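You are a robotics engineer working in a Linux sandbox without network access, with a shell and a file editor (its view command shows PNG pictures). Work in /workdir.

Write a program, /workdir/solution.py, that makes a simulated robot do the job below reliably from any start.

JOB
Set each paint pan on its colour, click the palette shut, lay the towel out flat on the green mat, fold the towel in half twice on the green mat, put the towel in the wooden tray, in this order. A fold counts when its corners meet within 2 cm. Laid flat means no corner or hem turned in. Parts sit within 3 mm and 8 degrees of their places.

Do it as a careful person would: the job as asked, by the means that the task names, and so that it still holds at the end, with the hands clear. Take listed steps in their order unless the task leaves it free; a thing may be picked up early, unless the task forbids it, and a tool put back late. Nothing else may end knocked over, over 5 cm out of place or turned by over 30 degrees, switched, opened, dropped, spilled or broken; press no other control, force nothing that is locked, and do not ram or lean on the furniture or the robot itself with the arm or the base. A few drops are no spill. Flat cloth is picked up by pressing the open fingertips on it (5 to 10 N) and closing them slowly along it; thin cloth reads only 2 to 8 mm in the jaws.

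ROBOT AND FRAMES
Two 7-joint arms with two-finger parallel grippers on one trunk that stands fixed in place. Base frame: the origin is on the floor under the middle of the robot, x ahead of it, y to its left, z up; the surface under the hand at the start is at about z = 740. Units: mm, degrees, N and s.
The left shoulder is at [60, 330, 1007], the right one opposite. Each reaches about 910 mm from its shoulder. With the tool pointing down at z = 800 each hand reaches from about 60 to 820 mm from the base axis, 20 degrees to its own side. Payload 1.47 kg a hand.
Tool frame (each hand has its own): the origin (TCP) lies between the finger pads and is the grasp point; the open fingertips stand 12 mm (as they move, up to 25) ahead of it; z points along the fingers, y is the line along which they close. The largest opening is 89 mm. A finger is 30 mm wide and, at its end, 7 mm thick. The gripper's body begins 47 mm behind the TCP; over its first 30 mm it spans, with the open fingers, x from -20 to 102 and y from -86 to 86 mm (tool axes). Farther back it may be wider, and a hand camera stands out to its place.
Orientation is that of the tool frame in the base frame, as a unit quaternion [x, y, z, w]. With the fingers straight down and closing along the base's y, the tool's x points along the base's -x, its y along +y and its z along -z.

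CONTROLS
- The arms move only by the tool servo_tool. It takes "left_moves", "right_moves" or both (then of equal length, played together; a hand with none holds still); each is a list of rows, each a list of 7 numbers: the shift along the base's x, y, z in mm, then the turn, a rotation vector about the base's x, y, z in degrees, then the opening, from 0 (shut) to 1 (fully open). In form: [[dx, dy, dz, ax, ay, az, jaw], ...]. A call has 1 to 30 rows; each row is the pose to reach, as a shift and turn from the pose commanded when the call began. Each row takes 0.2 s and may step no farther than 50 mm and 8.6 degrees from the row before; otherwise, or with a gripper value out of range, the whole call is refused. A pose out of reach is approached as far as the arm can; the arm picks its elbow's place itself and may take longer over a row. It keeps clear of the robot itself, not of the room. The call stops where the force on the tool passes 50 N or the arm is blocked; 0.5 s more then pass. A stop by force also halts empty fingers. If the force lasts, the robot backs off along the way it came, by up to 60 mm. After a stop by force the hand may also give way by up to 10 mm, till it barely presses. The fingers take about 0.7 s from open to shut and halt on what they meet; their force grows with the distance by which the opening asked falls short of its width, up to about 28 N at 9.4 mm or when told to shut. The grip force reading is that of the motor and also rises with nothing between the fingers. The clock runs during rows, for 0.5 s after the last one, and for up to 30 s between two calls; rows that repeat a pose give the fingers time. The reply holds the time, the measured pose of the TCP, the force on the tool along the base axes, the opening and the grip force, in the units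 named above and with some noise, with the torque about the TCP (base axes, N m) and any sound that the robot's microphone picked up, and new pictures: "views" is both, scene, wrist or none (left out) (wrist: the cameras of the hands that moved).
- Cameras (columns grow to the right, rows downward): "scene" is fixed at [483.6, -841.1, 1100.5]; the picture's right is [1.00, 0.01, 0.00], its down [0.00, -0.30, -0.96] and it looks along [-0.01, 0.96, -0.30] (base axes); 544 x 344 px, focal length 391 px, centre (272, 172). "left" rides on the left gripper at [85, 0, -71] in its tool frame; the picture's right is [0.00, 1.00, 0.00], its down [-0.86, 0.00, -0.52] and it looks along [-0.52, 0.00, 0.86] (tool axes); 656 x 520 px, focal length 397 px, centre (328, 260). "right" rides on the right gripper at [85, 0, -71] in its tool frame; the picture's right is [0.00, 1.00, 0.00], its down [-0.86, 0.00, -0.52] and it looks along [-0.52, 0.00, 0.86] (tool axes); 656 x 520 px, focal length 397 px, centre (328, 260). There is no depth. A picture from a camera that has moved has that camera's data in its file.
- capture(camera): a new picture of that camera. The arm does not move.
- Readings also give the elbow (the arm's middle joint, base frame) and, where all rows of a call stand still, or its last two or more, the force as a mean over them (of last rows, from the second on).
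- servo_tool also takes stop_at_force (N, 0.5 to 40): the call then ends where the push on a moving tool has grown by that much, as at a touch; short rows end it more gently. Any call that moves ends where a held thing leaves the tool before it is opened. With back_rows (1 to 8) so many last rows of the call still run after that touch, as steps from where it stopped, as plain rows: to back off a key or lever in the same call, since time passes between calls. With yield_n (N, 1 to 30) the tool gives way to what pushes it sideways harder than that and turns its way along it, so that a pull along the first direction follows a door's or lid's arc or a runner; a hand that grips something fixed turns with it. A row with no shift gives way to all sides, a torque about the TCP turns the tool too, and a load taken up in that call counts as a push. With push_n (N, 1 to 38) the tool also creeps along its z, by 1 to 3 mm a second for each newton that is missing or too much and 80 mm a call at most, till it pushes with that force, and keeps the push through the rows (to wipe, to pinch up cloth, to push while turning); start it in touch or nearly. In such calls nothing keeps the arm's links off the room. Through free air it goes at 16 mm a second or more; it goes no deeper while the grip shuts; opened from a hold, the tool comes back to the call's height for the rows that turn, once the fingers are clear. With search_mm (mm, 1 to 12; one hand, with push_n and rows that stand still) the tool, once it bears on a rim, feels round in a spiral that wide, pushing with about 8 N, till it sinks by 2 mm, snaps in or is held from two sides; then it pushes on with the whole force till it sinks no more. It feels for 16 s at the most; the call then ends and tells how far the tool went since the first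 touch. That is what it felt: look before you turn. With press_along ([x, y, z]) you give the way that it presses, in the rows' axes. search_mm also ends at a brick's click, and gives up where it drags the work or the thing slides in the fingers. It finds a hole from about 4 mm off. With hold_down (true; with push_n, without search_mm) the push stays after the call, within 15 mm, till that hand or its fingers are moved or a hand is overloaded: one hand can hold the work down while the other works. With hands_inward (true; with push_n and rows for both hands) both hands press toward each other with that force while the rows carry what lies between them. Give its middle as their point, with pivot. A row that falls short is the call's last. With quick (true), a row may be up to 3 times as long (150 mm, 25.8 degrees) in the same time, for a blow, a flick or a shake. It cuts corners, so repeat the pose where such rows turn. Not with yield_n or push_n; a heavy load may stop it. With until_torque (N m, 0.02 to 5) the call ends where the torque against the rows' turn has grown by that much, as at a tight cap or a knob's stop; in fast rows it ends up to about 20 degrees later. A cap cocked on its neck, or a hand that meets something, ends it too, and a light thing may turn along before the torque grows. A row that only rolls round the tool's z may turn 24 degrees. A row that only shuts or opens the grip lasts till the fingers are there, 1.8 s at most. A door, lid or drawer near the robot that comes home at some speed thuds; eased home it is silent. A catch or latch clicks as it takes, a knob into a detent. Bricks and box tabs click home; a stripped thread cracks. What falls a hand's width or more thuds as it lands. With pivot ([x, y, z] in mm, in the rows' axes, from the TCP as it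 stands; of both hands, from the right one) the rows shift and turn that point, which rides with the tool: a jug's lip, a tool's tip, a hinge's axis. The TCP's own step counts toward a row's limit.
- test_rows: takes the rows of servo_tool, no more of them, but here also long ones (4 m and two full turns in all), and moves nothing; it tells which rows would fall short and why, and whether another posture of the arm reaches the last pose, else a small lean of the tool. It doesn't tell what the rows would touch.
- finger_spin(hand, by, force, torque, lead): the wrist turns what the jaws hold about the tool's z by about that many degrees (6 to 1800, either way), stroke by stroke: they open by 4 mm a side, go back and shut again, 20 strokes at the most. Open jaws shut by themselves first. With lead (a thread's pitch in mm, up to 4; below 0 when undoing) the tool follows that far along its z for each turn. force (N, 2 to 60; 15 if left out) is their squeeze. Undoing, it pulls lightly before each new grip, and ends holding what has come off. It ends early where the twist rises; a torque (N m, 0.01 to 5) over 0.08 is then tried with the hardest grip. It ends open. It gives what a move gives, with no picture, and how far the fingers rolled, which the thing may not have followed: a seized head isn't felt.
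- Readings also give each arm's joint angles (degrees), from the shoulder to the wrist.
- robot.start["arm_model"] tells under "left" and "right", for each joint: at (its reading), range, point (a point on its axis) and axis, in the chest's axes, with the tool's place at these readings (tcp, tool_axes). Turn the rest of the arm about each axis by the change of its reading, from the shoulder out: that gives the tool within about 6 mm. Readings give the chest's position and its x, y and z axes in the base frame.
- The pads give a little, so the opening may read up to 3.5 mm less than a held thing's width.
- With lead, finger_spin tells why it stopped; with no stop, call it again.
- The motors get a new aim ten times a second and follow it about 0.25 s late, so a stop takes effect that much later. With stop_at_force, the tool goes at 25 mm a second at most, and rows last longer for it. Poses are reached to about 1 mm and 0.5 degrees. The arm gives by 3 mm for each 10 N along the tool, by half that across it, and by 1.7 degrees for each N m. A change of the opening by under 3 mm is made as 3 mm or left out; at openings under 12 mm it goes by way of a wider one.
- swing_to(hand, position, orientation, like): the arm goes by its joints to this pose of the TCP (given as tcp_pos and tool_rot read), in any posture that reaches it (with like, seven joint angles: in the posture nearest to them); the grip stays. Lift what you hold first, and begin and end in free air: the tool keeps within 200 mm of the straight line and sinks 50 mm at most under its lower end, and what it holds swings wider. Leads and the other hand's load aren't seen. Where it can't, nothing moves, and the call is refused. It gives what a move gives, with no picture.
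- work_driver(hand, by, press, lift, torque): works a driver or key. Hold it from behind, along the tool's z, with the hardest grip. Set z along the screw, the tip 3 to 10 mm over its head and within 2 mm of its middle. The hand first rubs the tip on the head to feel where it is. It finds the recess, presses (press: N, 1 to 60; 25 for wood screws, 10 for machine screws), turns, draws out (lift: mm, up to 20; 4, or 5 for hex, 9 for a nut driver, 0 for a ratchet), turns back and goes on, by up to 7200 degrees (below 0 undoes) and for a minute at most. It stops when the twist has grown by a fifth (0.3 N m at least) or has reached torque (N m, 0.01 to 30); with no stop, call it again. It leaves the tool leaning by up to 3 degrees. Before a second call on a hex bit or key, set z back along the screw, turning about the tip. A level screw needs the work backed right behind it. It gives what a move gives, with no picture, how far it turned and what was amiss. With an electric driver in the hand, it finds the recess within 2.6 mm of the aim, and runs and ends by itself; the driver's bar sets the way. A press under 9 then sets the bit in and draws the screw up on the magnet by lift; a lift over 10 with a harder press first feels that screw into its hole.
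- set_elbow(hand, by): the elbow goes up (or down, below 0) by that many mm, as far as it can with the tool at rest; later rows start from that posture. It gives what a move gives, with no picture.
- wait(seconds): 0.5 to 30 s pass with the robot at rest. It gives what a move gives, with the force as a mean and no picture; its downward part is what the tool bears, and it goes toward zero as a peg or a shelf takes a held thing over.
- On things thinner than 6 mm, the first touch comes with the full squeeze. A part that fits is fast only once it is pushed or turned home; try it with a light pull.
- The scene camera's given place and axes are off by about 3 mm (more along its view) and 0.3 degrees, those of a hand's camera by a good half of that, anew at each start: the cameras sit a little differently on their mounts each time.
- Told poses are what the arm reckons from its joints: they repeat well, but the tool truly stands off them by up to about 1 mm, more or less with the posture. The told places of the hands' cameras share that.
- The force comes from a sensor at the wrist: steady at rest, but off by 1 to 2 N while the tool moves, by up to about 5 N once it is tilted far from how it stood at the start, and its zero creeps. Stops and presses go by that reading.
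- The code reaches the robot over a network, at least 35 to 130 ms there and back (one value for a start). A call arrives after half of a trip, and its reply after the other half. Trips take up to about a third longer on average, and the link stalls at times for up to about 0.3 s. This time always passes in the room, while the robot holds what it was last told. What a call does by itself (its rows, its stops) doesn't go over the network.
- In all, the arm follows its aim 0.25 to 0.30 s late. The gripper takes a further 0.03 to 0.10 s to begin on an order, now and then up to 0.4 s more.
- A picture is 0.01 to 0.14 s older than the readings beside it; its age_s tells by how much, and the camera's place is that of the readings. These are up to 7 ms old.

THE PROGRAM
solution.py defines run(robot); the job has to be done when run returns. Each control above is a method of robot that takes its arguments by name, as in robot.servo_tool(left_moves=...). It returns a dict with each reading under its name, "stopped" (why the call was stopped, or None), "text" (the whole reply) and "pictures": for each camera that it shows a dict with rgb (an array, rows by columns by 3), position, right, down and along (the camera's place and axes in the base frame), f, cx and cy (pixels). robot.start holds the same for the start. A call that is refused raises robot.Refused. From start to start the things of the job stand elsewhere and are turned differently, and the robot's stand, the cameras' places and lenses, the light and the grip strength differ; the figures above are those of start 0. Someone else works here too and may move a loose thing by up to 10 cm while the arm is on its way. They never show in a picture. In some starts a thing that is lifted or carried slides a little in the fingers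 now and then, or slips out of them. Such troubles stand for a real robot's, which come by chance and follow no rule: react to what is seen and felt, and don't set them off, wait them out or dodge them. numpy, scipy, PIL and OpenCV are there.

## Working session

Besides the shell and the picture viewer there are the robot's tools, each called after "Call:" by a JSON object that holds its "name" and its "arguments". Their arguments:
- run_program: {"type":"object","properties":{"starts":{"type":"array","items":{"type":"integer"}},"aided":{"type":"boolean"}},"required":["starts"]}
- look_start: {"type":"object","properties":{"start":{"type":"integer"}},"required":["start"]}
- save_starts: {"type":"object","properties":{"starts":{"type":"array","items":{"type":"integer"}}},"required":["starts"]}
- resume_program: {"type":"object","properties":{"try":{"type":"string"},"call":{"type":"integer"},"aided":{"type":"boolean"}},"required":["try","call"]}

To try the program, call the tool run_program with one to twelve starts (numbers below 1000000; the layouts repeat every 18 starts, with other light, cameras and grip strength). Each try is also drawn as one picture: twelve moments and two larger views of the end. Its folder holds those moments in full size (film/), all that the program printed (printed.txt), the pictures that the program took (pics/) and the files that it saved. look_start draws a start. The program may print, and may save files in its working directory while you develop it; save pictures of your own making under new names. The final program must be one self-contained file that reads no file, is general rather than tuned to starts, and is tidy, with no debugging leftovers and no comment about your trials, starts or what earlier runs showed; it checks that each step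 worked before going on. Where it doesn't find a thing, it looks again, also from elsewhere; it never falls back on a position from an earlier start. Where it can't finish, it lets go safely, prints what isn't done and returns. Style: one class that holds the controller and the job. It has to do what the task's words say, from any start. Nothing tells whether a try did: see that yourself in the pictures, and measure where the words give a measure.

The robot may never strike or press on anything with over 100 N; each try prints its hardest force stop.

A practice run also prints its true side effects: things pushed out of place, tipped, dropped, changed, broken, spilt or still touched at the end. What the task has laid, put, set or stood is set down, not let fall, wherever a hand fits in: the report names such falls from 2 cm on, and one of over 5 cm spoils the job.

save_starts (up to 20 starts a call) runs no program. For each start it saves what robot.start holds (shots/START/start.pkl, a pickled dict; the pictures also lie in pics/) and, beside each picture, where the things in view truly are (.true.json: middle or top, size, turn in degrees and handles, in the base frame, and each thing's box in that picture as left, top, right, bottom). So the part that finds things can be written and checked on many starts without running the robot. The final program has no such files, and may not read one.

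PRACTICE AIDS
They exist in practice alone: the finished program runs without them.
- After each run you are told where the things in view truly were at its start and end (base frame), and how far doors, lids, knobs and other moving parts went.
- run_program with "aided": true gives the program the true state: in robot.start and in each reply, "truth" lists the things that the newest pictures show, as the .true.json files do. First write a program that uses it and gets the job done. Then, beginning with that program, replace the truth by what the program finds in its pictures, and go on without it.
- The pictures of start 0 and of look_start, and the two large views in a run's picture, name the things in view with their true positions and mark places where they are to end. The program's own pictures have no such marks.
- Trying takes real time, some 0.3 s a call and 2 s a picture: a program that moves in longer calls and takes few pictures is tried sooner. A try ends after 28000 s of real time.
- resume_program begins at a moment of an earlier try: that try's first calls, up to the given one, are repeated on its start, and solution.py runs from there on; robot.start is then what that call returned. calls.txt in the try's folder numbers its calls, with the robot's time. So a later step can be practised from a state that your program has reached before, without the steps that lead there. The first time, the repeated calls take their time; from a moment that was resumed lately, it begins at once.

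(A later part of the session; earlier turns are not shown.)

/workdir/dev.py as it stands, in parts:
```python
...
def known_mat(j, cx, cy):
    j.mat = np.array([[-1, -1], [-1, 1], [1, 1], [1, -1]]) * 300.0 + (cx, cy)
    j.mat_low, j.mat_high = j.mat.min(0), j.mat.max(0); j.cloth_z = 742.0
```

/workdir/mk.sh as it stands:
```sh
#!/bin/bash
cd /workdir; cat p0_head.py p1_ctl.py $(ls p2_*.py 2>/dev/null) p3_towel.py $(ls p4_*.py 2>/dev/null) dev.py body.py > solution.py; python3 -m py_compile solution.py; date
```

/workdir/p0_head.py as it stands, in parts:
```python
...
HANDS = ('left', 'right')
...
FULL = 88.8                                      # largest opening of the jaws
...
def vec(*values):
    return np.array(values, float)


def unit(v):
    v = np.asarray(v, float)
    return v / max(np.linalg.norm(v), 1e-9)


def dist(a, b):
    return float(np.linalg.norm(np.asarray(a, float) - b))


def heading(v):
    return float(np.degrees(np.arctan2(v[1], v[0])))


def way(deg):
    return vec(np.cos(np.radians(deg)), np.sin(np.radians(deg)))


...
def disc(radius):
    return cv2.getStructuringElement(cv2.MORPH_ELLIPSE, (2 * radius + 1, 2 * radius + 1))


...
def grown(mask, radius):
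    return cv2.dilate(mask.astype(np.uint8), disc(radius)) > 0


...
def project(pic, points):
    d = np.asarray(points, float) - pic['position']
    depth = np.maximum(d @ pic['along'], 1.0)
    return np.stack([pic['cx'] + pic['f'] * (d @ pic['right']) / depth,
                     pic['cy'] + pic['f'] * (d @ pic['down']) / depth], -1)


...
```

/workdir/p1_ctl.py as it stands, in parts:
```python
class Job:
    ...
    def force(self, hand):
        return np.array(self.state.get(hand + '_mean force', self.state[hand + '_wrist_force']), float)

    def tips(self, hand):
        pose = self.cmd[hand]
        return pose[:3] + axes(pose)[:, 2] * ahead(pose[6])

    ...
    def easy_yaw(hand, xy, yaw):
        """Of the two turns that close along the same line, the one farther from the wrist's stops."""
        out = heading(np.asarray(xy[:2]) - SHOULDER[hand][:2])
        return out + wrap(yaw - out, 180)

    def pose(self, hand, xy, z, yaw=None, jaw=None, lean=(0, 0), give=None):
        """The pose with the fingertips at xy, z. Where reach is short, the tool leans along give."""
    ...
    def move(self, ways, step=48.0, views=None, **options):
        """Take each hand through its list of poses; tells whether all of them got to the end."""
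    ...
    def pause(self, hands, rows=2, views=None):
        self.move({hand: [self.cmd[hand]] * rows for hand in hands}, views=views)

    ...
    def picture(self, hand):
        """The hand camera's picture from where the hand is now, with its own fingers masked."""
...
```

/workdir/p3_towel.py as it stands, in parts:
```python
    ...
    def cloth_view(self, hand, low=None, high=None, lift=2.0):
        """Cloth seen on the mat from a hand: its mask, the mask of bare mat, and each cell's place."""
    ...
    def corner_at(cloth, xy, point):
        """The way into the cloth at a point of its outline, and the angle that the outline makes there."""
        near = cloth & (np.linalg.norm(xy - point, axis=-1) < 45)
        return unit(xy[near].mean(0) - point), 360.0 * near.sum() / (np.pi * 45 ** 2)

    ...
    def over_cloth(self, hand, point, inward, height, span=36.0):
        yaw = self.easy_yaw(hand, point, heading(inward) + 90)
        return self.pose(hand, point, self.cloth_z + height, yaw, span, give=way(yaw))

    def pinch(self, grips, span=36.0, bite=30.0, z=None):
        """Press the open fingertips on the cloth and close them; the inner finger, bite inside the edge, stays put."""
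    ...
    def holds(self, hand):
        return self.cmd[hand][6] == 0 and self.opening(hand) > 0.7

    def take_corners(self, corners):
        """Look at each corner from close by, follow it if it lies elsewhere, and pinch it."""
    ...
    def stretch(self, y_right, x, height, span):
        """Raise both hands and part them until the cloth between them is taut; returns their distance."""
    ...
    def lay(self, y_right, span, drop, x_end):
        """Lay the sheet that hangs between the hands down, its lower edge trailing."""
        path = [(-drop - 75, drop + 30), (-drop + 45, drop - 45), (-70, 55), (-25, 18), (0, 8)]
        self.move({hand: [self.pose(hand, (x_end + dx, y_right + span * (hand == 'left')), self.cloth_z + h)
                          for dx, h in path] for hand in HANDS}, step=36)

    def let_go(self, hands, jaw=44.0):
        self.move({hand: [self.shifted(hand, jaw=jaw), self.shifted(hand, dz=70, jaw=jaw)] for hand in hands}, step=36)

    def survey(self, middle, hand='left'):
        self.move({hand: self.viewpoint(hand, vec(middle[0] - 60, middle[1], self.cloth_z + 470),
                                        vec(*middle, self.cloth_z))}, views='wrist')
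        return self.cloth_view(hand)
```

```bash
cd /workdir && cat p3_towel.py dev.py body.py; ls runs/007_start0 runs/007_start0/pics; cat tmp/mo.py tmp/show.sh tmp/tri.py
```

```text
    # ------------------------------------------------------------------ the mat and the towel on it

    @staticmethod
    def green(rgb):
        """Where a plan view shows the mat, grid lines included."""
        tint = chroma(cv2.blur(rgb, (3, 3)))
        sure = (tint[..., 0] > 0.25) & (tint[..., 0] < 0.65) & (tint[..., 1] > 0.0) & (tint[..., 1] < 0.3)
        u, v = np.median(tint[sure], axis=0) if sure.sum() > 300 else (0.42, 0.12)
        mat = (tint[..., 0] > 0.55 * u) & (tint[..., 1] > v - 0.17)
        return ~opened(~mat, 2)

    def find_mat(self):
        for eye in ((450, 280, 1270), (450, 180, 1270), (450, 400, 1270)):
            self.move({'left': self.viewpoint('left', eye, vec(eye[0] + 30, eye[1], self.table), above=0)},
                      views='wrist')
            rgb, seen, xy = plan_view(self.picture('left'), (100, -400), (950, 900), self.table + 2, 2.0)
            mat = largest(opened(self.green(rgb) & seen, 8))
            if mat.sum() < 100:
                continue
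            box = cv2.minAreaRect(xy[mat].astype(np.float32))
            if min(box[1]) > 560 and max(box[1]) < 650:
                self.mat = cv2.boxPoints(box).astype(float)
                self.mat_low, self.mat_high = self.mat.min(0), self.mat.max(0)
                self.cloth_z = self.table + 2.0
                return
        raise Unfinished('the green mat was not found')

    def on_mat(self, xy, margin):
        inside = np.ones(xy.shape[:-1], bool)
        middle = self.mat.mean(0)
        for a, b in zip(self.mat, np.roll(self.mat, 1, 0)):
            inside &= (xy - a) @ unit(middle - (a + b) / 2) > margin
        return inside

    def cloth_view(self, hand, low=None, high=None, lift=2.0):
        """Cloth seen on the mat from a hand: its mask, the mask of bare mat, and each cell's place."""
        low, high = (self.mat_low, self.mat_high) if low is None else (low, high)
        rgb, seen, xy = plan_view(self.picture(hand), low, high, self.cloth_z + lift)
        seen &= self.on_mat(xy, 5)
        green = self.green(rgb)
        cloth = largest(closed(opened(seen & ~green, 3), 2))
        cloth = ndimage.binary_fill_holes(cloth)
        self.show(rgb, cloth, seen)
        return cloth, seen & ~cloth, xy

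    @staticmethod
    def corner_at(cloth, xy, point):
        """The way into the cloth at a point of its outline, and the angle that the outline makes there."""
        near = cloth & (np.linalg.norm(xy - point, axis=-1) < 45)
        return unit(xy[near].mean(0) - point), 360.0 * near.sum() / (np.pi * 45 ** 2)

    # ------------------------------------------------------------------ handling cloth

    def over_cloth(self, hand, point, inward, height, span=36.0):
        yaw = self.easy_yaw(hand, point, heading(inward) + 90)
        return self.pose(hand, point, self.cloth_z + height, yaw, span, give=way(yaw))

    def pinch(self, grips, span=36.0, bite=30.0, z=None):
        """Press the open fingertips on the cloth and close them; the inner finger, bite inside the edge, stays put."""
        z = self.cloth_z if z is None else z
        ways = {}
        for hand, (edge, inward) in grips.items():
            yaw = self.easy_yaw(hand, edge, heading(inward) + 90)
            ways[hand] = []
            for share, height in ((1, 14), (1, 4), (1, -0.3), (1, -0.3), (0.75, -0.3), (0.5, -0.3), (0, -0.3), (0, -0.2), (0, -0.1)):
                jaw = span * share
                pose = self.pose(hand, edge + inward * (bite - jaw / 2), z + height, yaw, jaw, give=way(yaw))
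                pose[2] += 15 * np.sin(np.radians(np.linalg.norm(pose[4:6])))
                ways[hand].append(pose)
        self.move(ways, step=30)

    def holds(self, hand):
        return self.cmd[hand][6] == 0 and self.opening(hand) > 0.7

    def take_corners(self, corners):
        """Look at each corner from close by, follow it if it lies elsewhere, and pinch it."""
        corners = dict(corners)
        self.move({hand: self.over_cloth(hand, point + 10 * inward, inward, 70)
                   for hand, (point, inward) in corners.items()}, views='wrist')
        for hand, (point, inward) in corners.items():
            cloth, bare, xy = self.cloth_view(hand, point - 90, point + 90)
            near = cloth & (np.linalg.norm(xy - point, axis=-1) < 40)
            if near.sum() < 200:
                return False
            tip = xy[near][np.argmin(xy[near] @ inward)]
            print('corner', hand, point.round(), tip.round(), self.corner_at(cloth, xy, tip))
            corners[hand] = (tip, inward)
        self.pinch(corners)
        return all(self.holds(hand) for hand in corners)

    def trail(self, hand):
        """Hang the towel from one hand and draw its lowest tip out on the mat; returns the tip and the way in."""
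        free, side = OTHER[hand], SIDE[hand]
        x = self.mat_low[0] + 240
        middle = max(self.mat_low[1] + 130, 60.0)
        start = vec(x, middle - side * 90)
        eye = vec(x - 30, middle - side * 400, self.cloth_z + 400)
        watch = self.viewpoint(free, eye, vec(x, middle, self.cloth_z), above=0)
        top = 530.0
        self.move({hand: self.pose(hand, start, self.cloth_z + top), free: watch})
        self.pause(HANDS, 2, 'wrist')
        cloth, bare, xy = self.cloth_view(free)
        eye = self.picture(free)['position']
        length = 300.0
        if cloth.sum() > 300:
            seen_at = xy[cloth][np.argmax(-side * xy[cloth][:, 1])]
            share = (start[1] - eye[1]) / (seen_at[1] - eye[1])
            length = float(np.clip(top - (eye[2] - self.cloth_z) * (1 - share), 200, 495))
        print('length', length)
        for _ in range(3):
            path = [(0, length + 30), (140, length - 40), (290, length - 135), (340, length - 135)]
            self.move({hand: [self.pose(hand, start + (0, side * s), self.cloth_z + max(h, 40)) for s, h in path]}, step=40)
            cloth, bare, xy = self.cloth_view(free)
            below = self.tips(hand)[:2]
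            if cloth.sum() > 300:
                tip = xy[cloth][np.argmax(-side * xy[cloth][:, 1])]
                print('tip', tip, below, self.corner_at(cloth, xy, tip))
                if side * (below[1] - tip[1]) > 150:
                    return tip, self.corner_at(cloth, xy, tip)[0]
            self.move({hand: self.pose(hand, start, self.cloth_z + length + 30)})
            length -= 80
        return None

    def stretch(self, y_right, x, height, span):
        """Raise both hands and part them until the cloth between them is taut; returns their distance."""
        def poses(width):
            return {hand: self.pose(hand, (x, y_right + width * (hand == 'left')), self.cloth_z + height,
                                    self.easy_yaw(hand, (x, y_right + width * (hand == 'left')), self.cmd[hand][3]))
                    for hand in HANDS}
        for _ in range(16):
            self.move({hand: [pose] * 3 for hand, pose in poses(span).items()})
            pull = (self.force('right') - self.force('left'))[1] / 2
            print('stretch', span, pull)
            if pull > 0.7 or span > 500 or not all(self.holds(hand) for hand in HANDS):
                break
            span += 10 if pull > 0.35 else 18
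        return span

    def lay(self, y_right, span, drop, x_end):
        """Lay the sheet that hangs between the hands down, its lower edge trailing."""
        path = [(-drop - 75, drop + 30), (-drop + 45, drop - 45), (-70, 55), (-25, 18), (0, 8)]
        self.move({hand: [self.pose(hand, (x_end + dx, y_right + span * (hand == 'left')), self.cloth_z + h)
                          for dx, h in path] for hand in HANDS}, step=36)

    def let_go(self, hands, jaw=44.0):
        self.move({hand: [self.shifted(hand, jaw=jaw), self.shifted(hand, dz=70, jaw=jaw)] for hand in hands}, step=36)

    def survey(self, middle, hand='left'):
        self.move({hand: self.viewpoint(hand, vec(middle[0] - 60, middle[1], self.cloth_z + 470),
                                        vec(*middle, self.cloth_z))}, views='wrist')
        return self.cloth_view(hand)


import time, pickle
def show(self, rgb, mask, seen=None):
    im = np.clip(rgb[:, :, ::-1], 0, 255).astype(np.uint8).copy()
    if seen is not None: im[~seen] //= 2
    cs, _ = cv2.findContours(mask.astype(np.uint8), cv2.RETR_LIST, cv2.CHAIN_APPROX_NONE)
    cv2.drawContours(im, cs, -1, (0, 0, 255), 1)
    self.shown = getattr(self, 'shown', 0) + 1
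    cv2.imwrite(f'v{self.shown:02d}_{self.ncall}.png', im[::-1, ::-1])
def truth(r):
    for t in r.get('truth', []):
        if t['name'] == 'towel':
            print('    TOWEL', np.array(t['own_corners'], int).tolist(), t['lies_open'], t['top_z'])
            return np.array(t['own_corners'])
def call(self, name, **kw):
    t = time.time(); c0 = self.state['clock']
    self.state = r = getattr(self.robot, name)(**kw)
    self.ncall += 1
    notes = [l for l in r['text'].split('\n') if not l.startswith(('left_', 'right_', 'chest', 'clock', 'left joints', 'right joints'))]
    print(f"[{self.ncall} {name[:5]} t={r['clock']} +{r['clock']-c0:.1f} real {time.time()-t:.0f}]", *[f"{h[0]} {' '.join(f'{v:g}' for v in self.measured(h).round(1))} F{np.round(self.force(h),1).tolist()} g{r[h+'_finger_force']}" for h in HANDS if h + '_moves' in kw or kw.get('hand') == h], *notes)
    if r.get('pictures'): self.T = truth(r)
    return r
Job.show = show; Job.call = call; Job.ncall = 0
def known_mat(j, cx, cy):
    j.mat = np.array([[-1, -1], [-1, 1], [1, 1], [1, -1]]) * 300.0 + (cx, cy)
    j.mat_low, j.mat_high = j.mat.min(0), j.mat.max(0); j.cloth_z = 742.0
def run(robot):
    j = Job(robot)
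    T = truth(robot.start)
    j.move({'right': j.pose('right', (450, -300), 950, 30, 36)})
    j.find_mat(); print(j.mat)
    p = T[np.argmin(T[:, 0])][:2]; b = unit([0.5, -0.86])
    j.move({'left': j.pose('left', (400, 520), 1050), 'right': j.over_cloth('right', p + 14 * b, b, 80)})
    j.pinch({'right': (p, b)}, z=740)
    j.move({'right': [j.pose('right', p, 900), j.pose('right', p + (-70, 70), 1100)]})
    tip = j.trail('right')
    print(j.take_corners({'left': tip}))
    y = j.tips('right')[1]
    j.move({'left': j.pose('left', (430, tip[0][1] + 60), 1080)})
    j.move({'right': j.shifted('right', jaw=FULL)})
    tip = j.trail('left')
    print(j.take_corners({'right': tip}))
    yr = max(j.mat_low[1] + 35, -20)
    span = j.stretch(yr, 290, 275, dist(j.tips('left'), j.tips('right')))
    j.pause(HANDS, 1, 'both')
    j.lay(yr, span, 245, 600)
    j.let_go(['left'])
    j.survey((470, yr + 300))
runs/007_start0:
calls.txt
film
film.png
pics
printed.txt
solution.py
v01_8.png
v02_9.png
v03_10.png
v04_15.png
v05_16.png
v06_17.png
v07_26.png

runs/007_start0/pics:
000_left.json
000_left.png
000_right.json
000_right.png
000_scene.json
000_scene.png
004_left.json
004_left.png
011_left.json
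011_left.png
011_right.json
011_right.png
014_left.json
014_left.png
015_left.json
015_left.png
022_left.json
022_left.png
022_right.json
022_right.png
024_right.json
024_right.png
025_right.json
025_right.png
033_left.json
033_left.png
033_right.json
033_right.png
033_scene.json
033_scene.png
037_left.json
037_left.png
import sys,cv2,numpy as np,glob,os
# usage: mo.py out cols scale files...
out,cols,sc=sys.argv[1],int(sys.argv[2]),float(sys.argv[3])
ims=[]
for f in sys.argv[4:]:
    im=cv2.imread(f)
    im=cv2.resize(im,None,fx=sc,fy=sc,interpolation=cv2.INTER_AREA if sc<1 else cv2.INTER_CUBIC)
    cv2.putText(im,os.path.basename(f)[:-4],(4,14),0,0.5,(0,255,255),1)
    ims.append(im)
H=max(i.shape[0] for i in ims);W=max(i.shape[1] for i in ims)
rows=(len(ims)+cols-1)//cols
M=np.zeros((H*rows,W*cols,3),np.uint8)
for k,im in enumerate(ims):
    r,c=divmod(k,cols);M[r*H:r*H+im.shape[0],c*W:c*W+im.shape[1]]=im
cv2.imwrite(out,M)
#!/bin/bash
# show.sh [cols] [scale] [pattern]
date; cd /workdir; R=$(ls -dt runs/* | head -1); echo $R; cat $R/printed.txt | cut -c1-200 | head -${4:-0}; cd $R/pics; python3 /workdir/tmp/mo.py /workdir/tmp/a.png ${1:-4} ${2:-0.6} $(ls *.png | grep -v ^000 | grep -E "${3:-.}" | tail -16)
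import json,numpy as np
def ray(f,u,v):
    c=json.load(open(f)); d=np.array(c['along'])+np.array(c['right'])*(u-c['cx'])/c['f']+np.array(c['down'])*(v-c['cy'])/c['f']
    return np.array(c['position']),d/np.linalg.norm(d)
def tri(rs):
    A=np.zeros((3,3));b=np.zeros(3)
    for o,d in rs:
        M=np.eye(3)-np.outer(d,d);A+=M;b+=M@o
    return np.linalg.solve(A,b)
def plane(r,z): o,d=r; return o+d*(z-o[2])/d[2]
if __name__=='__main__':
    S=lambda i:f'shots/{i}/pics/000_scene.json'
    print('sill',tri([ray(S(0),725/1.7,205/1.7),ray(S(13),186/1.7,150/1.7),ray(S(15),257/1.7,191/1.7)]))
    print('table',plane(ray(S(0),918/1.7,520/1.7),740),plane(ray(S(0),125/1.7,517/1.7),740))
    print('cam housing',[ (lambda r:r[0]+r[1]*(-244.5-r[0][1])/r[1][1])(ray(S(0),u/1.7,v/1.7)).round() for u,v in((330,90),(347,110),(525,48),(525,92),(415,10),(502,10),(440,210),(475,210))])
```

```bash
cd /workdir && python3 tmp/mo.py tmp/a.png 4 0.6 runs/007_start0/pics/033_scene.png runs/007_start0/pics/037_left.png runs/007_start17/pics/03[0-9]_scene.png runs/007_start17/pics/03[6-9]_left.png; ls runs/007_start17/pics | tail -8; tail -12 runs/007_start0/calls.txt | cut -c1-150
```

```text
033_left.json
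033_left.png
033_right.json
033_right.png
033_scene.json
033_scene.png
037_left.json
037_left.png
17 43.5 s servo_tool
18 43.6 s capture
19 46.5 s servo_tool
20 49.2 s servo_tool
21 51.8 s servo_tool
22 53.1 s servo_tool
23 54.3 s servo_tool
24 55.5 s servo_tool
25 56.4 s servo_tool
26 60.0 s servo_tool
27 61.8 s servo_tool
28 64.2 s servo_tool
```

View /workdir/tmp/a.png

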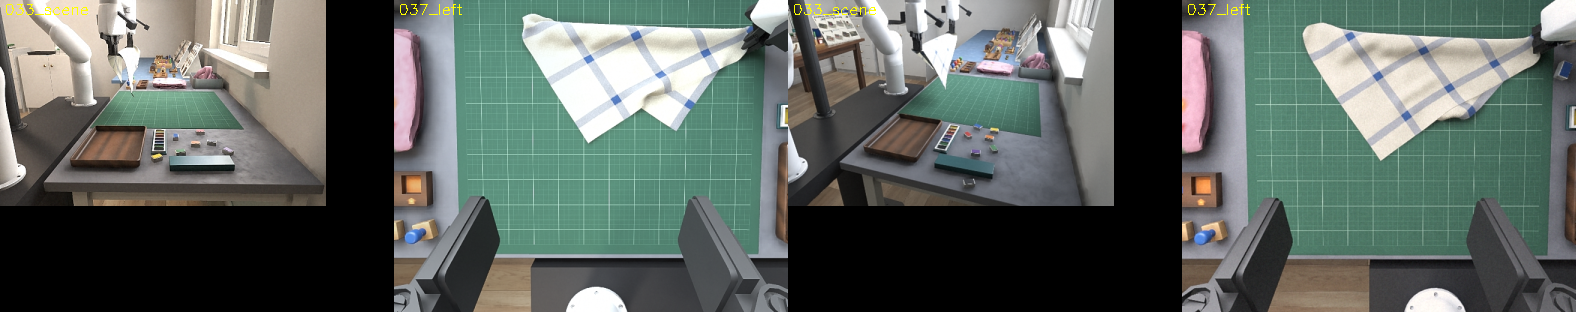

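```bash
cd /workdir && python3 - <<'E'
s=open('p3_towel.py').read()
s=s.replace('''    # ------------------------------------------------------------------ handling cloth
''','''    def points_of(self, cloth, bare, xy):
        """The pointed places of the cloth's outline that have bare mat round them, sharpest first."""
        known = (cloth | bare).astype(np.float32)
        window = disc(40).astype(np.float32)
        angle = 360 * cv2.filter2D(cloth.astype(np.float32), -1, window, borderType=cv2.BORDER_CONSTANT) / window.sum()
        clear = cv2.erode(known, disc(6), borderValue=0) > 0
        rim = cloth & grown(bare, 1) & clear & (angle < 135)
        found = []
        for k in np.argsort(angle[rim]):
            point = xy[rim][k]
            if all(dist(point, other[0]) > 60 for other in found):
                found.append((point, *self.corner_at(cloth, xy, point)))
        return found

    @staticmethod
    def outline(cloth, xy):
        """The four-sided figure that fits the cloth's edge, and how far the edge strays from it."""
        if cloth.sum() < 5000:
            return None, np.inf
        contour = max(cv2.findContours(cloth.astype(np.uint8), cv2.RETR_EXTERNAL, cv2.CHAIN_APPROX_NONE)[0], key=len)
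        edge = xy[contour[:, 0, 1], contour[:, 0, 0]]
        quad = cv2.boxPoints(cv2.minAreaRect(edge.astype(np.float32))).astype(float)
        for band in (25, 10, 5):
            lines = []
            for a, b in zip(quad, np.roll(quad, -1, 0)):
                along = unit(b - a)
                run, off = (edge - a) @ along, (edge - a) @ (along[1], -along[0])
                near = edge[(abs(off) < band) & (run > 15) & (run < dist(a, b) - 15)]
                if len(near) < 40:
                    return quad, np.inf
                lines.append(cv2.fitLine(near.astype(np.float32), cv2.DIST_L1, 0, 0.01, 0.01).ravel())
            quad = np.array([p[2:] + p[:2] * np.linalg.solve(np.stack([p[:2], -q[:2]], 1), q[2:] - p[2:])[0]
                             for p, q in zip(np.roll(lines, 1, 0), lines)], float)
        stray = max(abs(cv2.pointPolygonTest(quad.astype(np.float32), tuple(map(float, p)), True)) for p in edge[::3])
        stray = max(stray, *(np.linalg.norm(edge - corner, axis=1).min() for corner in quad))
        middle = quad.mean(0)
        return np.array(sorted(quad, key=lambda p: heading(p - middle))), stray

    # ------------------------------------------------------------------ handling cloth
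''')
s=s.replace('''        path = [(-drop - 75, drop + 30), (-drop + 45, drop - 45), (-70, 55), (-25, 18), (0, 8)]
        self.move({hand: [self.pose(hand, (x_end + dx, y_right + span * (hand == 'left')), self.cloth_z + h)
                          for dx, h in path] for hand in HANDS}, step=36)''','''        path = [(-drop - 85, drop + 30), (-drop + 35, drop - 45), (-70, 55), (-25, 18), (0, 8)]
        self.move({hand: [self.pose(hand, (x_end + dx, y_right + span * (hand == 'left')), self.cloth_z + h)
                          for dx, h in path] for hand in HANDS}, step=36)''')
s=s.replace('''    def stretch(self, y_right, x, height, span):''','''    def stretch(self, y_right, x, height, span, yaws=None):''')
s=s.replace('''                                    self.easy_yaw(hand, (x, y_right + width * (hand == 'left')), self.cmd[hand][3]))''','''                                    yaws[hand] if yaws else None)''')
open('p3_towel.py','w').write(s)
E
cat > body.py <<'E'
def run(robot):
    j = Job(robot)
    A = j.tips('right')[:2]
    known_mat(j, *((490, 305) if A[1] < 100 else (540, 405)))
    print(A, j.cmd)
    cloth, bare, xy = j.cloth_view('left')
    pts = j.points_of(cloth, bare, xy); print(pts)
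    D = max((p for p in pts if p[0][0] < A[0] - 100), key=lambda p: dist(p[0], A))
    print(j.take_corners({'left': D[:2]}))
    yr = max(j.mat_low[1] + 45, -20)
    j.move({'left': j.pose('left', D[0], 900), 'right': j.pose('right', (500, yr), 900)})
    span = j.stretch(yr, 290, 335, 320, {'left': 45, 'right': 45})
    j.pause(HANDS, 1, 'both')
    j.lay(yr, span, 300, 630)
    j.let_go(HANDS)
    j.move({'right': j.pose('right', (450, -200), 950)})
    cloth, bare, xy = j.survey((490, yr + 180))
    print(j.outline(cloth, xy))
E
grep -h '"green mat"\|mat' -A3 shots/0/pics/000_scene.true.json | head -20; head -12 runs/007_start0/printed.txt | cut -c1-200; head -12 runs/007_start17/printed.txt | cut -c1-200; ./mk.sh
```

```text
{"time_s": 0.0, "things": [{"name": "pocket palette", "centre": [465.0, -110.0, 745.0], "size": [176.0, 50.0, 11.0], "yaw": -90.0, "tilt": 0, "foot_top_z": [740.0, 751.0], "box": [251, 216, 278, 258]}, {"name": "paint pan", "centre": [521.0, -86.0, 747.0], "size": [19.0, 30.0, 15.0], "yaw": -2.0, "tilt": 0, "foot_top_z": [740.0, 755.0], "box": [288, 223, 298, 235]}, {"name": "paint pan", "centre": [461.0, -230.0, 747.0], "size": [19.0, 30.0, 15.0], "yaw": 122.0, "tilt": 0, "foot_top_z": [740.0, 755.0], "box": [252, 256, 272, 272]}, {"name": "paint pan", "centre": [640.0, -126.0, 747.0], "size": [19.0, 30.0, 15.0], "yaw": -105.0, "tilt": 0, "foot_top_z": [740.0, 755.0], "box": [345, 232, 361, 244]}, {"name": "paint pan", "centre": [531.0, -196.0, 747.0], "size": [19.0, 30.0, 15.0], "yaw": -78.0, "tilt": 0, "foot_top_z": [740.0, 755.0], "box": [291, 248, 310, 260]}, {"name": "paint pan", "centre": [614.0, -45.0, 747.0], "size": [19.0, 30.0, 15.0], "yaw": 100.0, "tilt": 0, "foot_top_z": [740.0, 755.0], "box": [326, 216, 342, 226]}, {"name": "paint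 pan", "centre": [585.0, -139.0, 747.0], "size": [19.0, 30.0, 15.0], "yaw": -96.0, "tilt": 0, "foot_top_z": [740.0, 755.0], "box": [318, 235, 334, 246]}, {"name": "paint pan", "centre": [679.0, -187.0, 747.0], "size": [19.0, 30.0, 15.0], "yaw": -143.0, "tilt": 0, "foot_top_z": [740.0, 755.0], "box": [370, 245, 390, 261]}, {"name": "palette lid", "centre": [585.0, -259.0, 750.0], "size": [176.0, 50.0, 20.0], "yaw": -178.0, "tilt": 0, "foot_top_z": [740.0, 759.0], "box": [281, 259, 392, 286]}, {"name": "towel", "centre": [754.0, -119.0, 758.0], "corners": [[638.0, -95.0, 744.0], [807.0, -238.0, 750.0], [844.0, -93.0, 749.0], [659.0, -1.0, 753.0]], "top_z": 798.0, "own_corners": [[761.0, -69.0, 754.0], [821.0, -216.0, 741.0], [757.0, -147.0, 772.0], [662.0, -9.0, 741.0]], "lies_open": 0.26, "box": [349, 207, 464, 268]}, {"name": "green mat", "top": [490.0, 305.0, 742.0], "size": [600.0, 600.0], "yaw": 90.0}, {"name": "cloth tray", "top": [318.0, -150.0, 745.0], "size": [240.0, 185.0], "yaw": -90.0}, {"name": "wooden tray", "centre": [318.0, -150.0, 752.0], "size": [250.0, 195.0, 25.0], "yaw": -90.0, "tilt": 0, "foot_top_z": [740.0, 765.0], "box": [116, 209, 244, 280]}]}
    TOWEL [[761, -69, 754], [821, -216, 741], [757, -147, 772], [662, -9, 741]] 0.26 798.0
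[1 servo t=4.4 +4.4 real 4] r 450.1 -300.4 973.9 29.9 -0.1 0.1 36 F[0.2, 0.0, 0.5] g0.1
[2 servo t=9.2 +4.8 real 4] l 421.9 265.7 1150 -15.8 31.2 -0.2 88.8 F[-0.6, -0.5, -0.8] g0.0
[3 servo t=10.3 +1.1 real 2] l 419.6 279.4 1163.5 0 34.2 -0.1 88.8 F[-0.8, -0.5, -0.7] g0.0
    TOWEL [[761, -69, 754], [821, -216, 741], [757, -147, 772], [662, -9, 741]] 0.26 798.0
[[192.         603.99987793]
 [192.           8.        ]
 [787.99987793   8.        ]
 [787.99987793 603.99987793]]
[4 servo t=13.4 +3.1 real 3] l 400.1 520.3 1061.8 -0.2 0.3 -0.1 88.8 F[-0.1, 0.0, -0.3] g0.0 r 669 -21 847.6 30 -0.1 0.1 36 F[0.1, 0.0, 0.2] g0.0
[5 servo t=16.3 +2.9 real 7] r 677.1 -34.1 767 30.1 0.4 0.1 2.4 F[-0.7, 0.2, 3.9] g28.1
[6 servo t=18.7 +2.4 real 10] r 587.7 57.7 1123.1 29.9 9.7 7 2.4 F[0.2, -0.2, -0.8] g28.3
    TOWEL [[744, 9, 741], [821, -92, 742], [775, -38, 787], [681, 112, 743]] 0.26 799.0
[1 servo t=4.4 +4.4 real 5] r 450.1 -300.2 974.3 30 -0.1 0.3 35.6 F[0.1, 0.2, 0.0] g0.2
[2 servo t=9.4 +5.0 real 4] l 421 279.5 1148.9 -15.4 31.3 -0 88.9 F[0.3, 0.2, 0.4] g0.1
[3 servo t=10.5 +1.1 real 2] l 419.6 280.4 1163.6 -0.1 34 -0 88.9 F[-0.1, 0.3, -0.1] g0.1
    TOWEL [[744, 9, 741], [821, -92, 742], [775, -38, 787], [681, 112, 743]] 0.26 799.0
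[[192. 108.]
 [786. 108.]
 [786. 702.]
 [192. 702.]]
[4 servo t=14.0 +3.5 real 3] l 400.6 519 1062 -0.2 -0.1 0.2 88.9 F[0.0, -0.1, 0.1] g0.1 r 684.1 97.7 845.2 30.2 10.5 6 35.6 F[0.0, -0.1, 0.0] g0.1
[5 servo t=16.9 +2.9 real 7] r 693 84.2 769 30.3 9.6 5.6 2 F[-0.9, -0.2, 3.7] g28.2
[6 servo t=20.2 +3.3 real 12] r 603 175 1120.5 30.1 20.4 18.8 2 F[-0.1, -0.1, 0.0] g27.7
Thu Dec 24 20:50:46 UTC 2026
```

```bash
cd /workdir && sed -i "s/(540, 405)/(490, 405)/; s/{'left': 45, 'right': 45}/{'left': -45, 'right': 45}/" body.py && ./mk.sh
```

```text
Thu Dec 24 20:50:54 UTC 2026
```

Call:
{"name": "resume_program", "arguments": {"try": "007_start0", "call": 28, "aided": true}}

```text
start 0: the program ran to its end; ended at 89 s after 9 calls; force stops 0; side effects: none; picture: runs/008_start0/film.png
truly, at the start (base frame, mm): pocket palette middle [465.0, -110.0, 745.0], turned -90.0 degrees; paint pan middle [521.0, -86.0, 747.0], turned -2.0 degrees; paint pan middle [461.0, -230.0, 747.0], turned 122.0 degrees; paint pan middle [640.0, -126.0, 747.0], turned -105.0 degrees; paint pan middle [531.0, -196.0, 747.0], turned -78.0 degrees; paint pan middle [614.0, -45.0, 747.0], turned 100.0 degrees; paint pan middle [585.0, -139.0, 747.0], turned -96.0 degrees; paint pan middle [679.0, -187.0, 747.0], turned -143.0 degrees; palette lid middle [585.0, -259.0, 750.0], turned -178.0 degrees; towel middle [754.0, -119.0, 758.0], its own corners [[761.0, -69.0, 754.0], [821.0, -216.0, 741.0], [757.0, -147.0, 772.0], [662.0, -9.0, 741.0]], 26% lying open; green mat top [490.0, 305.0, 742.0], turned 90.0 degrees; cloth tray top [318.0, -150.0, 745.0], turned -90.0 degrees; wooden tray middle [318.0, -150.0, 752.0], turned -90.0 degrees
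truly, at the end (base frame, mm): pocket palette middle [465.0, -110.0, 745.0], turned -90.0 degrees; paint pan middle [521.0, -86.0, 747.0], turned -2.0 degrees; paint pan middle [461.0, -230.0, 747.0], turned 122.0 degrees; paint pan middle [640.0, -126.0, 747.0], turned -105.0 degrees; paint pan middle [531.0, -196.0, 747.0], turned -78.0 degrees; paint pan middle [613.0, -43.0, 747.0], turned 99.0 degrees; paint pan middle [585.0, -139.0, 747.0], turned -96.0 degrees; paint pan middle [679.0, -187.0, 747.0], turned -143.0 degrees; palette lid middle [585.0, -259.0, 750.0], turned -178.0 degrees; towel middle [444.0, 77.0, 749.0], its own corners [[569.0, 4.0, 743.0], [389.0, 212.0, 743.0], [276.0, 40.0, 744.0], [645.0, 46.0, 750.0]], 45% lying open; green mat top [490.0, 305.0, 742.0], turned 90.0 degrees; cloth tray top [318.0, -150.0, 745.0], turned -90.0 degrees; wooden tray middle [318.0, -150.0, 752.0], turned -90.0 degrees
[599.25325872  43.01310503] {'left': array([ 3.68400000e+02,  3.42200000e+02,  1.10900000e+03, -1.18257501e-01,
        2.83784407e+01,  8.65436891e-02,  8.84000000e+01]), 'right': array([ 5.99300000e+02,  4.30000000e+01,  7.74300000e+02, -3.13242127e+01,
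       -1.10321958e-01,  3.09313901e-02,  0.00000000e+00])}
[(array([676.,  30.]), array([-0.97791776, -0.20899007]), np.float64(80.808269772525)), (array([412., 346.]), array([ 0.98286025, -0.18435216]), np.float64(96.70961697566192)), (array([436., 176.]), array([0.9757683 , 0.21880636]), np.float64(97.61503176302915)), (array([653., 470.]), array([-0.71086828, -0.70332517]), np.float64(104.4622310924938)), (array([595.,  17.]), array([0.60247301, 0.79813926]), np.float64(132.86962004614054))]
[1 servo t=67.3 +3.1 real 15] l 422.4 344.4 835.9 79.6 -0 -0.2 36 F[0.0, 0.1, 0.0] g0.1
    TOWEL [[436, 175, 743], [638, 469, 743], [412, 347, 745], [604, 40, 756]] 0.54 767.0
corner left [412. 346.] [411. 346.] (array([ 0.98504045, -0.17232327]), np.float64(93.82360734092889))
[2 servo t=70.0 +2.7 real 13] l 441.8 341.6 768 79.4 -0 -0.2 0.4 F[-1.3, 0.5, 5.6] g0.7
False
[3 servo t=72.3 +2.3 real 11] l 412.2 346.8 923.8 79.4 -0.1 -0.1 0.4 F[0.1, -0.2, -0.1] g0.0 r 500.7 50 924.1 -31.3 -0.1 0 2.8 F[0.0, 0.1, 0.0] g8.8
[4 servo t=76.7 +4.4 real 20] l 290.6 370.8 1101.5 -45 -0.1 0 0.4 F[-0.1, -0.0, 0.1] g0.0 r 291 50.5 1100.1 44.7 0.2 0.2 2.8 F[-0.0, 0.2, -0.1] g9.2
stretch 320 0.085
[5 servo t=78.3 +1.6 real 10] l 290.7 370.7 1101.4 -44.9 -0.1 0 0.4 F[0.1, 0.0, -0.0] g0.1 r 290.1 50.5 1101.1 45.1 0.2 0.2 2.8 F[0.0, 0.1, -0.3] g8.5
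    TOWEL [[262, 39, 846], [424, 198, 743], [167, 71, 747], [295, 55, 1082]] 0.26 1086.0
[6 servo t=82.6 +4.3 real 22] l 630 369.7 773.7 -45 -0.3 -0 0.4 F[0.0, 0.0, -0.2] g0.0 r 630.6 49.8 773.8 45.1 0.1 0 2.8 F[-0.3, 0.0, -0.2] g9.3
[7 servo t=84.4 +1.8 real 6] l 631 370.9 844.3 -44.9 -0 -0.1 43.6 F[-0.1, 0.1, 0.3] g0.0 r 630.2 50.2 844.2 45.1 0.2 0.2 44.4 F[-0.5, 0.1, 0.1] g0.0
[8 servo t=86.6 +2.2 real 3] r 449.7 -199.8 973.4 45.1 0.3 0.2 44.4 F[0.1, 0.0, 0.0] g0.0
[9 servo t=89.2 +2.6 real 4] l 389.2 230.8 1109.2 0.1 28.4 0 88.8 F[-0.4, -0.4, -0.5] g0.1
    TOWEL [[569, 4, 743], [389, 212, 743], [276, 40, 744], [645, 46, 750]] 0.45 789.0
(array([[261.6000061 ,  11.        ],
       [619.44439697,  11.        ],
       [680.18902588, 120.33999634],
       [351.13024902, 209.95602417]]), 58.0885888482077)
```

```bash
cd /workdir && ls runs/008_start0/pics runs/008_start0/film; cat runs/008_start0/calls.txt | tail -12; python3 tmp/mo.py tmp/a.png 3 0.7 $(ls runs/008_start0/pics/*left.png | grep -v 000 | tail -3)
```

```text
runs/008_start0/film:
00_0s.png
01_9s.png
02_22s.png
03_27s.png
04_33s.png
05_39s.png
06_52s.png
07_60s.png
08_67s.png
09_77s.png
10_84s.png
11_89s.png

runs/008_start0/pics:
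038_left.json
038_left.png
039_left.json
039_left.png
045_left.json
045_left.png
045_right.json
045_right.png
045_scene.json
045_scene.png
050_left.json
050_left.png
26 60.0 s servo_tool
27 61.8 s servo_tool
28 64.2 s servo_tool
29 67.3 s servo_tool
30 70.0 s servo_tool
31 72.3 s servo_tool
32 76.7 s servo_tool
33 78.3 s servo_tool
34 82.6 s servo_tool
35 84.4 s servo_tool
36 86.6 s servo_tool
37 89.2 s servo_tool
```

View /workdir/tmp/a.png

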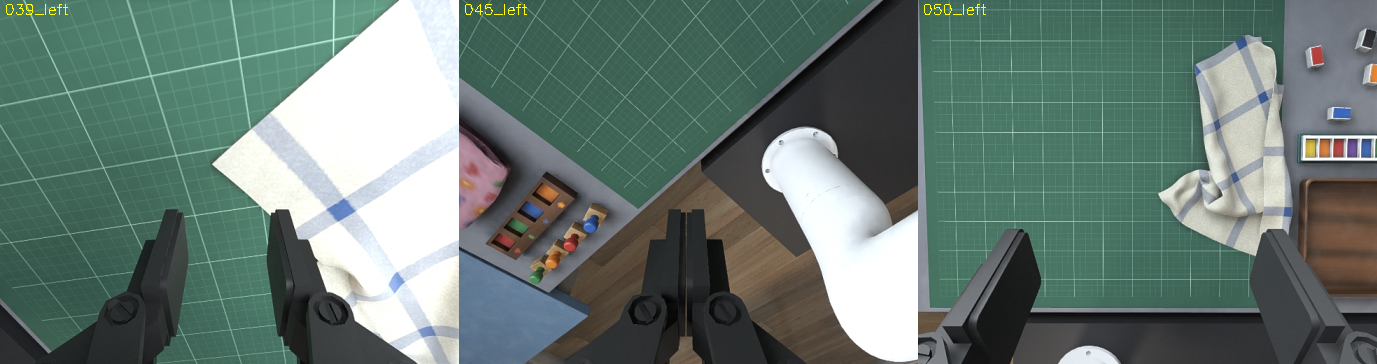

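```bash
cd /workdir && python3 - <<'E'
s=open('p3_towel.py').read()
a=s.index("    def pinch("); b=s.index("    def holds(")
s=s[:a]+'''    def pinch(self, grips, span=34.0, inset=10.0, z=None, press=7.5):
        """Press the open fingertips on the cloth, the outer one inset from its edge, and close them slowly."""
        level = {hand: (self.cloth_z if z is None else z) + 0.5 for hand in grips}

        def pose(hand, jaw, height=0.0):
            edge, inward = grips[hand]
            yaw = self.easy_yaw(hand, edge, heading(inward) + 90)
            pose = self.pose(hand, edge + inward * (inset + span - jaw / 2), level[hand] + height, yaw, jaw, give=way(yaw))
            pose[2] += 15 * np.sin(np.radians(np.linalg.norm(pose[4:6])))
            return pose

        self.move({hand: [pose(hand, span, 14), pose(hand, span, 5)] + [pose(hand, span)] * 3 for hand in grips}, step=30)
        for hand in grips:
            level[hand] -= np.clip(0.3 * (press - self.force(hand)[2]), -6, 2.5)
        self.move({hand: [pose(hand, jaw) for jaw in (*np.linspace(span, 13, 5), 0, 0, 0)] for hand in grips})

'''+s[b:]
open('p3_towel.py','w').write(s)
s=open('body.py').read()
s=s.replace("    print(j.take_corners({'left': D[:2]}))\n","    if not j.take_corners({'left': D[:2]}): return\n").replace("print(A, j.cmd)","").replace("; print(pts)","")
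open('body.py','w').write(s)
E
./mk.sh
```

```text
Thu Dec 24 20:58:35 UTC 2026
```

Call:
{"name": "resume_program", "arguments": {"try": "007_start0", "call": 28, "aided": true}}

```text
start 0: the program ran to its end; ended at 88 s after 10 calls; force stops 0; side effects: none; picture: runs/009_start0/film.png
truly, at the start (base frame, mm): pocket palette middle [465.0, -110.0, 745.0], turned -90.0 degrees; paint pan middle [521.0, -86.0, 747.0], turned -2.0 degrees; paint pan middle [461.0, -230.0, 747.0], turned 122.0 degrees; paint pan middle [640.0, -126.0, 747.0], turned -105.0 degrees; paint pan middle [531.0, -196.0, 747.0], turned -78.0 degrees; paint pan middle [614.0, -45.0, 747.0], turned 100.0 degrees; paint pan middle [585.0, -139.0, 747.0], turned -96.0 degrees; paint pan middle [679.0, -187.0, 747.0], turned -143.0 degrees; palette lid middle [585.0, -259.0, 750.0], turned -178.0 degrees; towel middle [754.0, -119.0, 758.0], its own corners [[761.0, -69.0, 754.0], [821.0, -216.0, 741.0], [757.0, -147.0, 772.0], [662.0, -9.0, 741.0]], 26% lying open; green mat top [490.0, 305.0, 742.0], turned 90.0 degrees; cloth tray top [318.0, -150.0, 745.0], turned -90.0 degrees; wooden tray middle [318.0, -150.0, 752.0], turned -90.0 degrees
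truly, at the end (base frame, mm): pocket palette middle [465.0, -110.0, 745.0], turned -90.0 degrees; paint pan middle [521.0, -86.0, 747.0], turned -2.0 degrees; paint pan middle [461.0, -230.0, 747.0], turned 122.0 degrees; paint pan middle [640.0, -126.0, 747.0], turned -105.0 degrees; paint pan middle [531.0, -196.0, 747.0], turned -78.0 degrees; paint pan middle [613.0, -43.0, 747.0], turned 99.0 degrees; paint pan middle [585.0, -139.0, 747.0], turned -96.0 degrees; paint pan middle [679.0, -187.0, 747.0], turned -143.0 degrees; palette lid middle [585.0, -259.0, 750.0], turned -178.0 degrees; towel middle [439.0, 91.0, 753.0], its own corners [[456.0, 113.0, 743.0], [321.0, 194.0, 743.0], [327.0, 161.0, 746.0], [656.0, 49.0, 757.0]], 34% lying open; green mat top [490.0, 305.0, 742.0], turned 90.0 degrees; cloth tray top [318.0, -150.0, 745.0], turned -90.0 degrees; wooden tray middle [318.0, -150.0, 752.0], turned -90.0 degrees
[1 servo t=67.3 +3.1 real 12] l 422.3 343.8 836.3 79.7 -0 -0.2 36 F[-0.2, -0.8, 0.5] g0.1
    TOWEL [[436, 175, 743], [638, 469, 743], [412, 347, 745], [604, 40, 755]] 0.54 767.0
corner left [412. 346.] [411. 346.] (array([ 0.98295138, -0.18386565]), np.float64(95.12514109776927))
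[2 servo t=69.2 +1.9 real 7] l 438.6 341.4 768.1 79.4 0.1 -0.1 33.2 F[-0.6, -0.2, 3.2] g0.3
[3 servo t=71.4 +2.2 real 9] l 455.7 338.3 767.8 79.4 0.3 0.1 1.6 F[-1.2, 0.5, 6.1] g27.6
[4 servo t=73.0 +1.6 real 7] l 412 346.2 924.1 79.5 0.1 0.1 1.2 F[0.2, -0.1, 0.1] g27.7 r 500.3 49.6 924.5 -31.3 0 0.1 2.8 F[-0.1, 0.2, 0.5] g9.1
[5 servo t=76.1 +3.1 real 12] l 322.3 364.4 1054.8 -12.1 0 0.1 0 F[-0.2, 0.2, -0.2] g22.9 r 345.5 50.1 1054.4 25 -0.2 0.2 2.8 F[-0.2, 0.3, 0.0] g9.4 stopped in row 12 (left hand): the held thing left the tool; the commanded pose is now the measured one
stretch 320 0.04999999999999999
[6 servo t=77.0 +0.9 real 4] l 322.3 364.5 1054.8 -12.1 -0.1 0 0 F[0.0, -0.0, -0.0] g22.5 r 345.8 50.2 1054.2 24.8 -0.2 0.2 2.8 F[-0.1, 0.3, -0.2] g9.2
    TOWEL [[331, 11, 793], [332, 246, 743], [286, 168, 762], [352, 52, 1035]] 0.22 1039.0
[7 servo t=81.5 +4.5 real 23] l 631 369.3 774.3 -12.1 -0.2 0 0 F[-0.2, 0.0, 0.0] g22.7 r 629.9 50.2 773.8 24.8 -0.1 -0.1 2.8 F[-0.4, 0.1, 0.4] g9.3
[8 servo t=83.3 +1.8 real 5] l 630.1 369.4 844.9 -12.2 -0.1 0 43.6 F[0.0, 0.0, 0.2] g0.1 r 630.2 50.1 844.9 24.8 0 -0.1 44.4 F[-0.3, 0.0, 0.3] g0.0
[9 servo t=85.5 +2.2 real 2] r 449.7 -199.9 973.6 24.8 0 -0.1 44.4 F[0.4, -0.3, -0.2] g0.0
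[10 servo t=88.1 +2.6 real 3] l 388.7 229.6 1109.5 0 28.4 0.1 88.8 F[-0.6, -0.4, -0.6] g0.1
    TOWEL [[456, 113, 743], [321, 194, 743], [327, 161, 746], [656, 49, 757]] 0.34 780.0
(array([[344.21841431,  26.67481232],
       [660.32873535,  23.38199234],
       [650.61572266, 130.22949219],
       [266.15570068, 193.9520874 ]]), np.float64(41.79876623990884))
```

```bash
cd /workdir && tmp/show.sh 2 0.8 'scene|left' 0; ls $(ls -dt runs/* | head -1)/pics
```

```text
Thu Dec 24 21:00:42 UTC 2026
runs/009_start0
039_left.json
039_left.png
040_left.json
040_left.png
047_left.json
047_left.png
047_right.json
047_right.png
047_scene.json
047_scene.png
052_left.json
052_left.png
```

```bash
cd /workdir && cat > body.py <<'E'
def snap(j, tag, target):
    pic = j.picture('right')
    u, v = project(pic, target).astype(int)
    im = cv2.copyMakeBorder(pic['rgb'][:, :, ::-1].copy(), 200, 200, 200, 200, 0)
    cv2.imwrite(f's_{tag}.png', im[v + 110:v + 250, u + 100:u + 300])
def run(robot):
    j = Job(robot)
    known_mat(j, 490, 305)
    j.let_go(['right'])
    P = vec(412, 346); inw = unit([0.98, -0.18])
    j.move({'right': j.pose('right', (440, 235), 775, -90, FULL, (0, 30)), 'left': j.over_cloth('left', P + 10 * inw, inw, 70)}, views='wrist')
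    for n, (span, inset) in enumerate([(34, 10), (50, 10), (36, -6), (50, -6)]):
        cloth, bare, xy = j.cloth_view('left', P - 70, P + 70)
        near = cloth & (np.linalg.norm(xy - P, axis=-1) < 50)
        P = xy[near][np.argmin(xy[near] @ inw)]
        print('trial', span, inset, P)
        yaw = j.easy_yaw('left', P, heading(inw) + 90)
        lev = 742.0
        ps = lambda jaw, h=0: j.pose('left', P + inw * (inset + span - jaw / 2), lev + h, yaw, jaw)
        T = vec(*(P + inw * (inset + span - 15)), 750)
        j.move({'left': [ps(span, 14), ps(span, 5)] + [ps(span)] * 3}, step=30)
        lev -= 0.3 * (8 - j.force('left')[2])
        for k, jaw in enumerate((span * 0.75, span * 0.5, 12, 0)):
            j.move({'left': [ps(jaw)] * 2}); snap(j, f'{n}{k}', T)
        j.move({'left': ps(0, 20)}); snap(j, f'{n}4', T)
        j.move({'left': [ps(0, 8) - vec(*inw * 10, 0, 0, 0, 0, 0), ps(0, 8) - vec(*inw * 25, 0, 0, 0, 0, -44)]}); snap(j, f'{n}5', T)
        j.move({'left': j.over_cloth('left', P + 10 * inw, inw, 70)}, views='wrist'); snap(j, f'{n}6', T)
E
./mk.sh
```

```text
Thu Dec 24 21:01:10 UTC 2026
```

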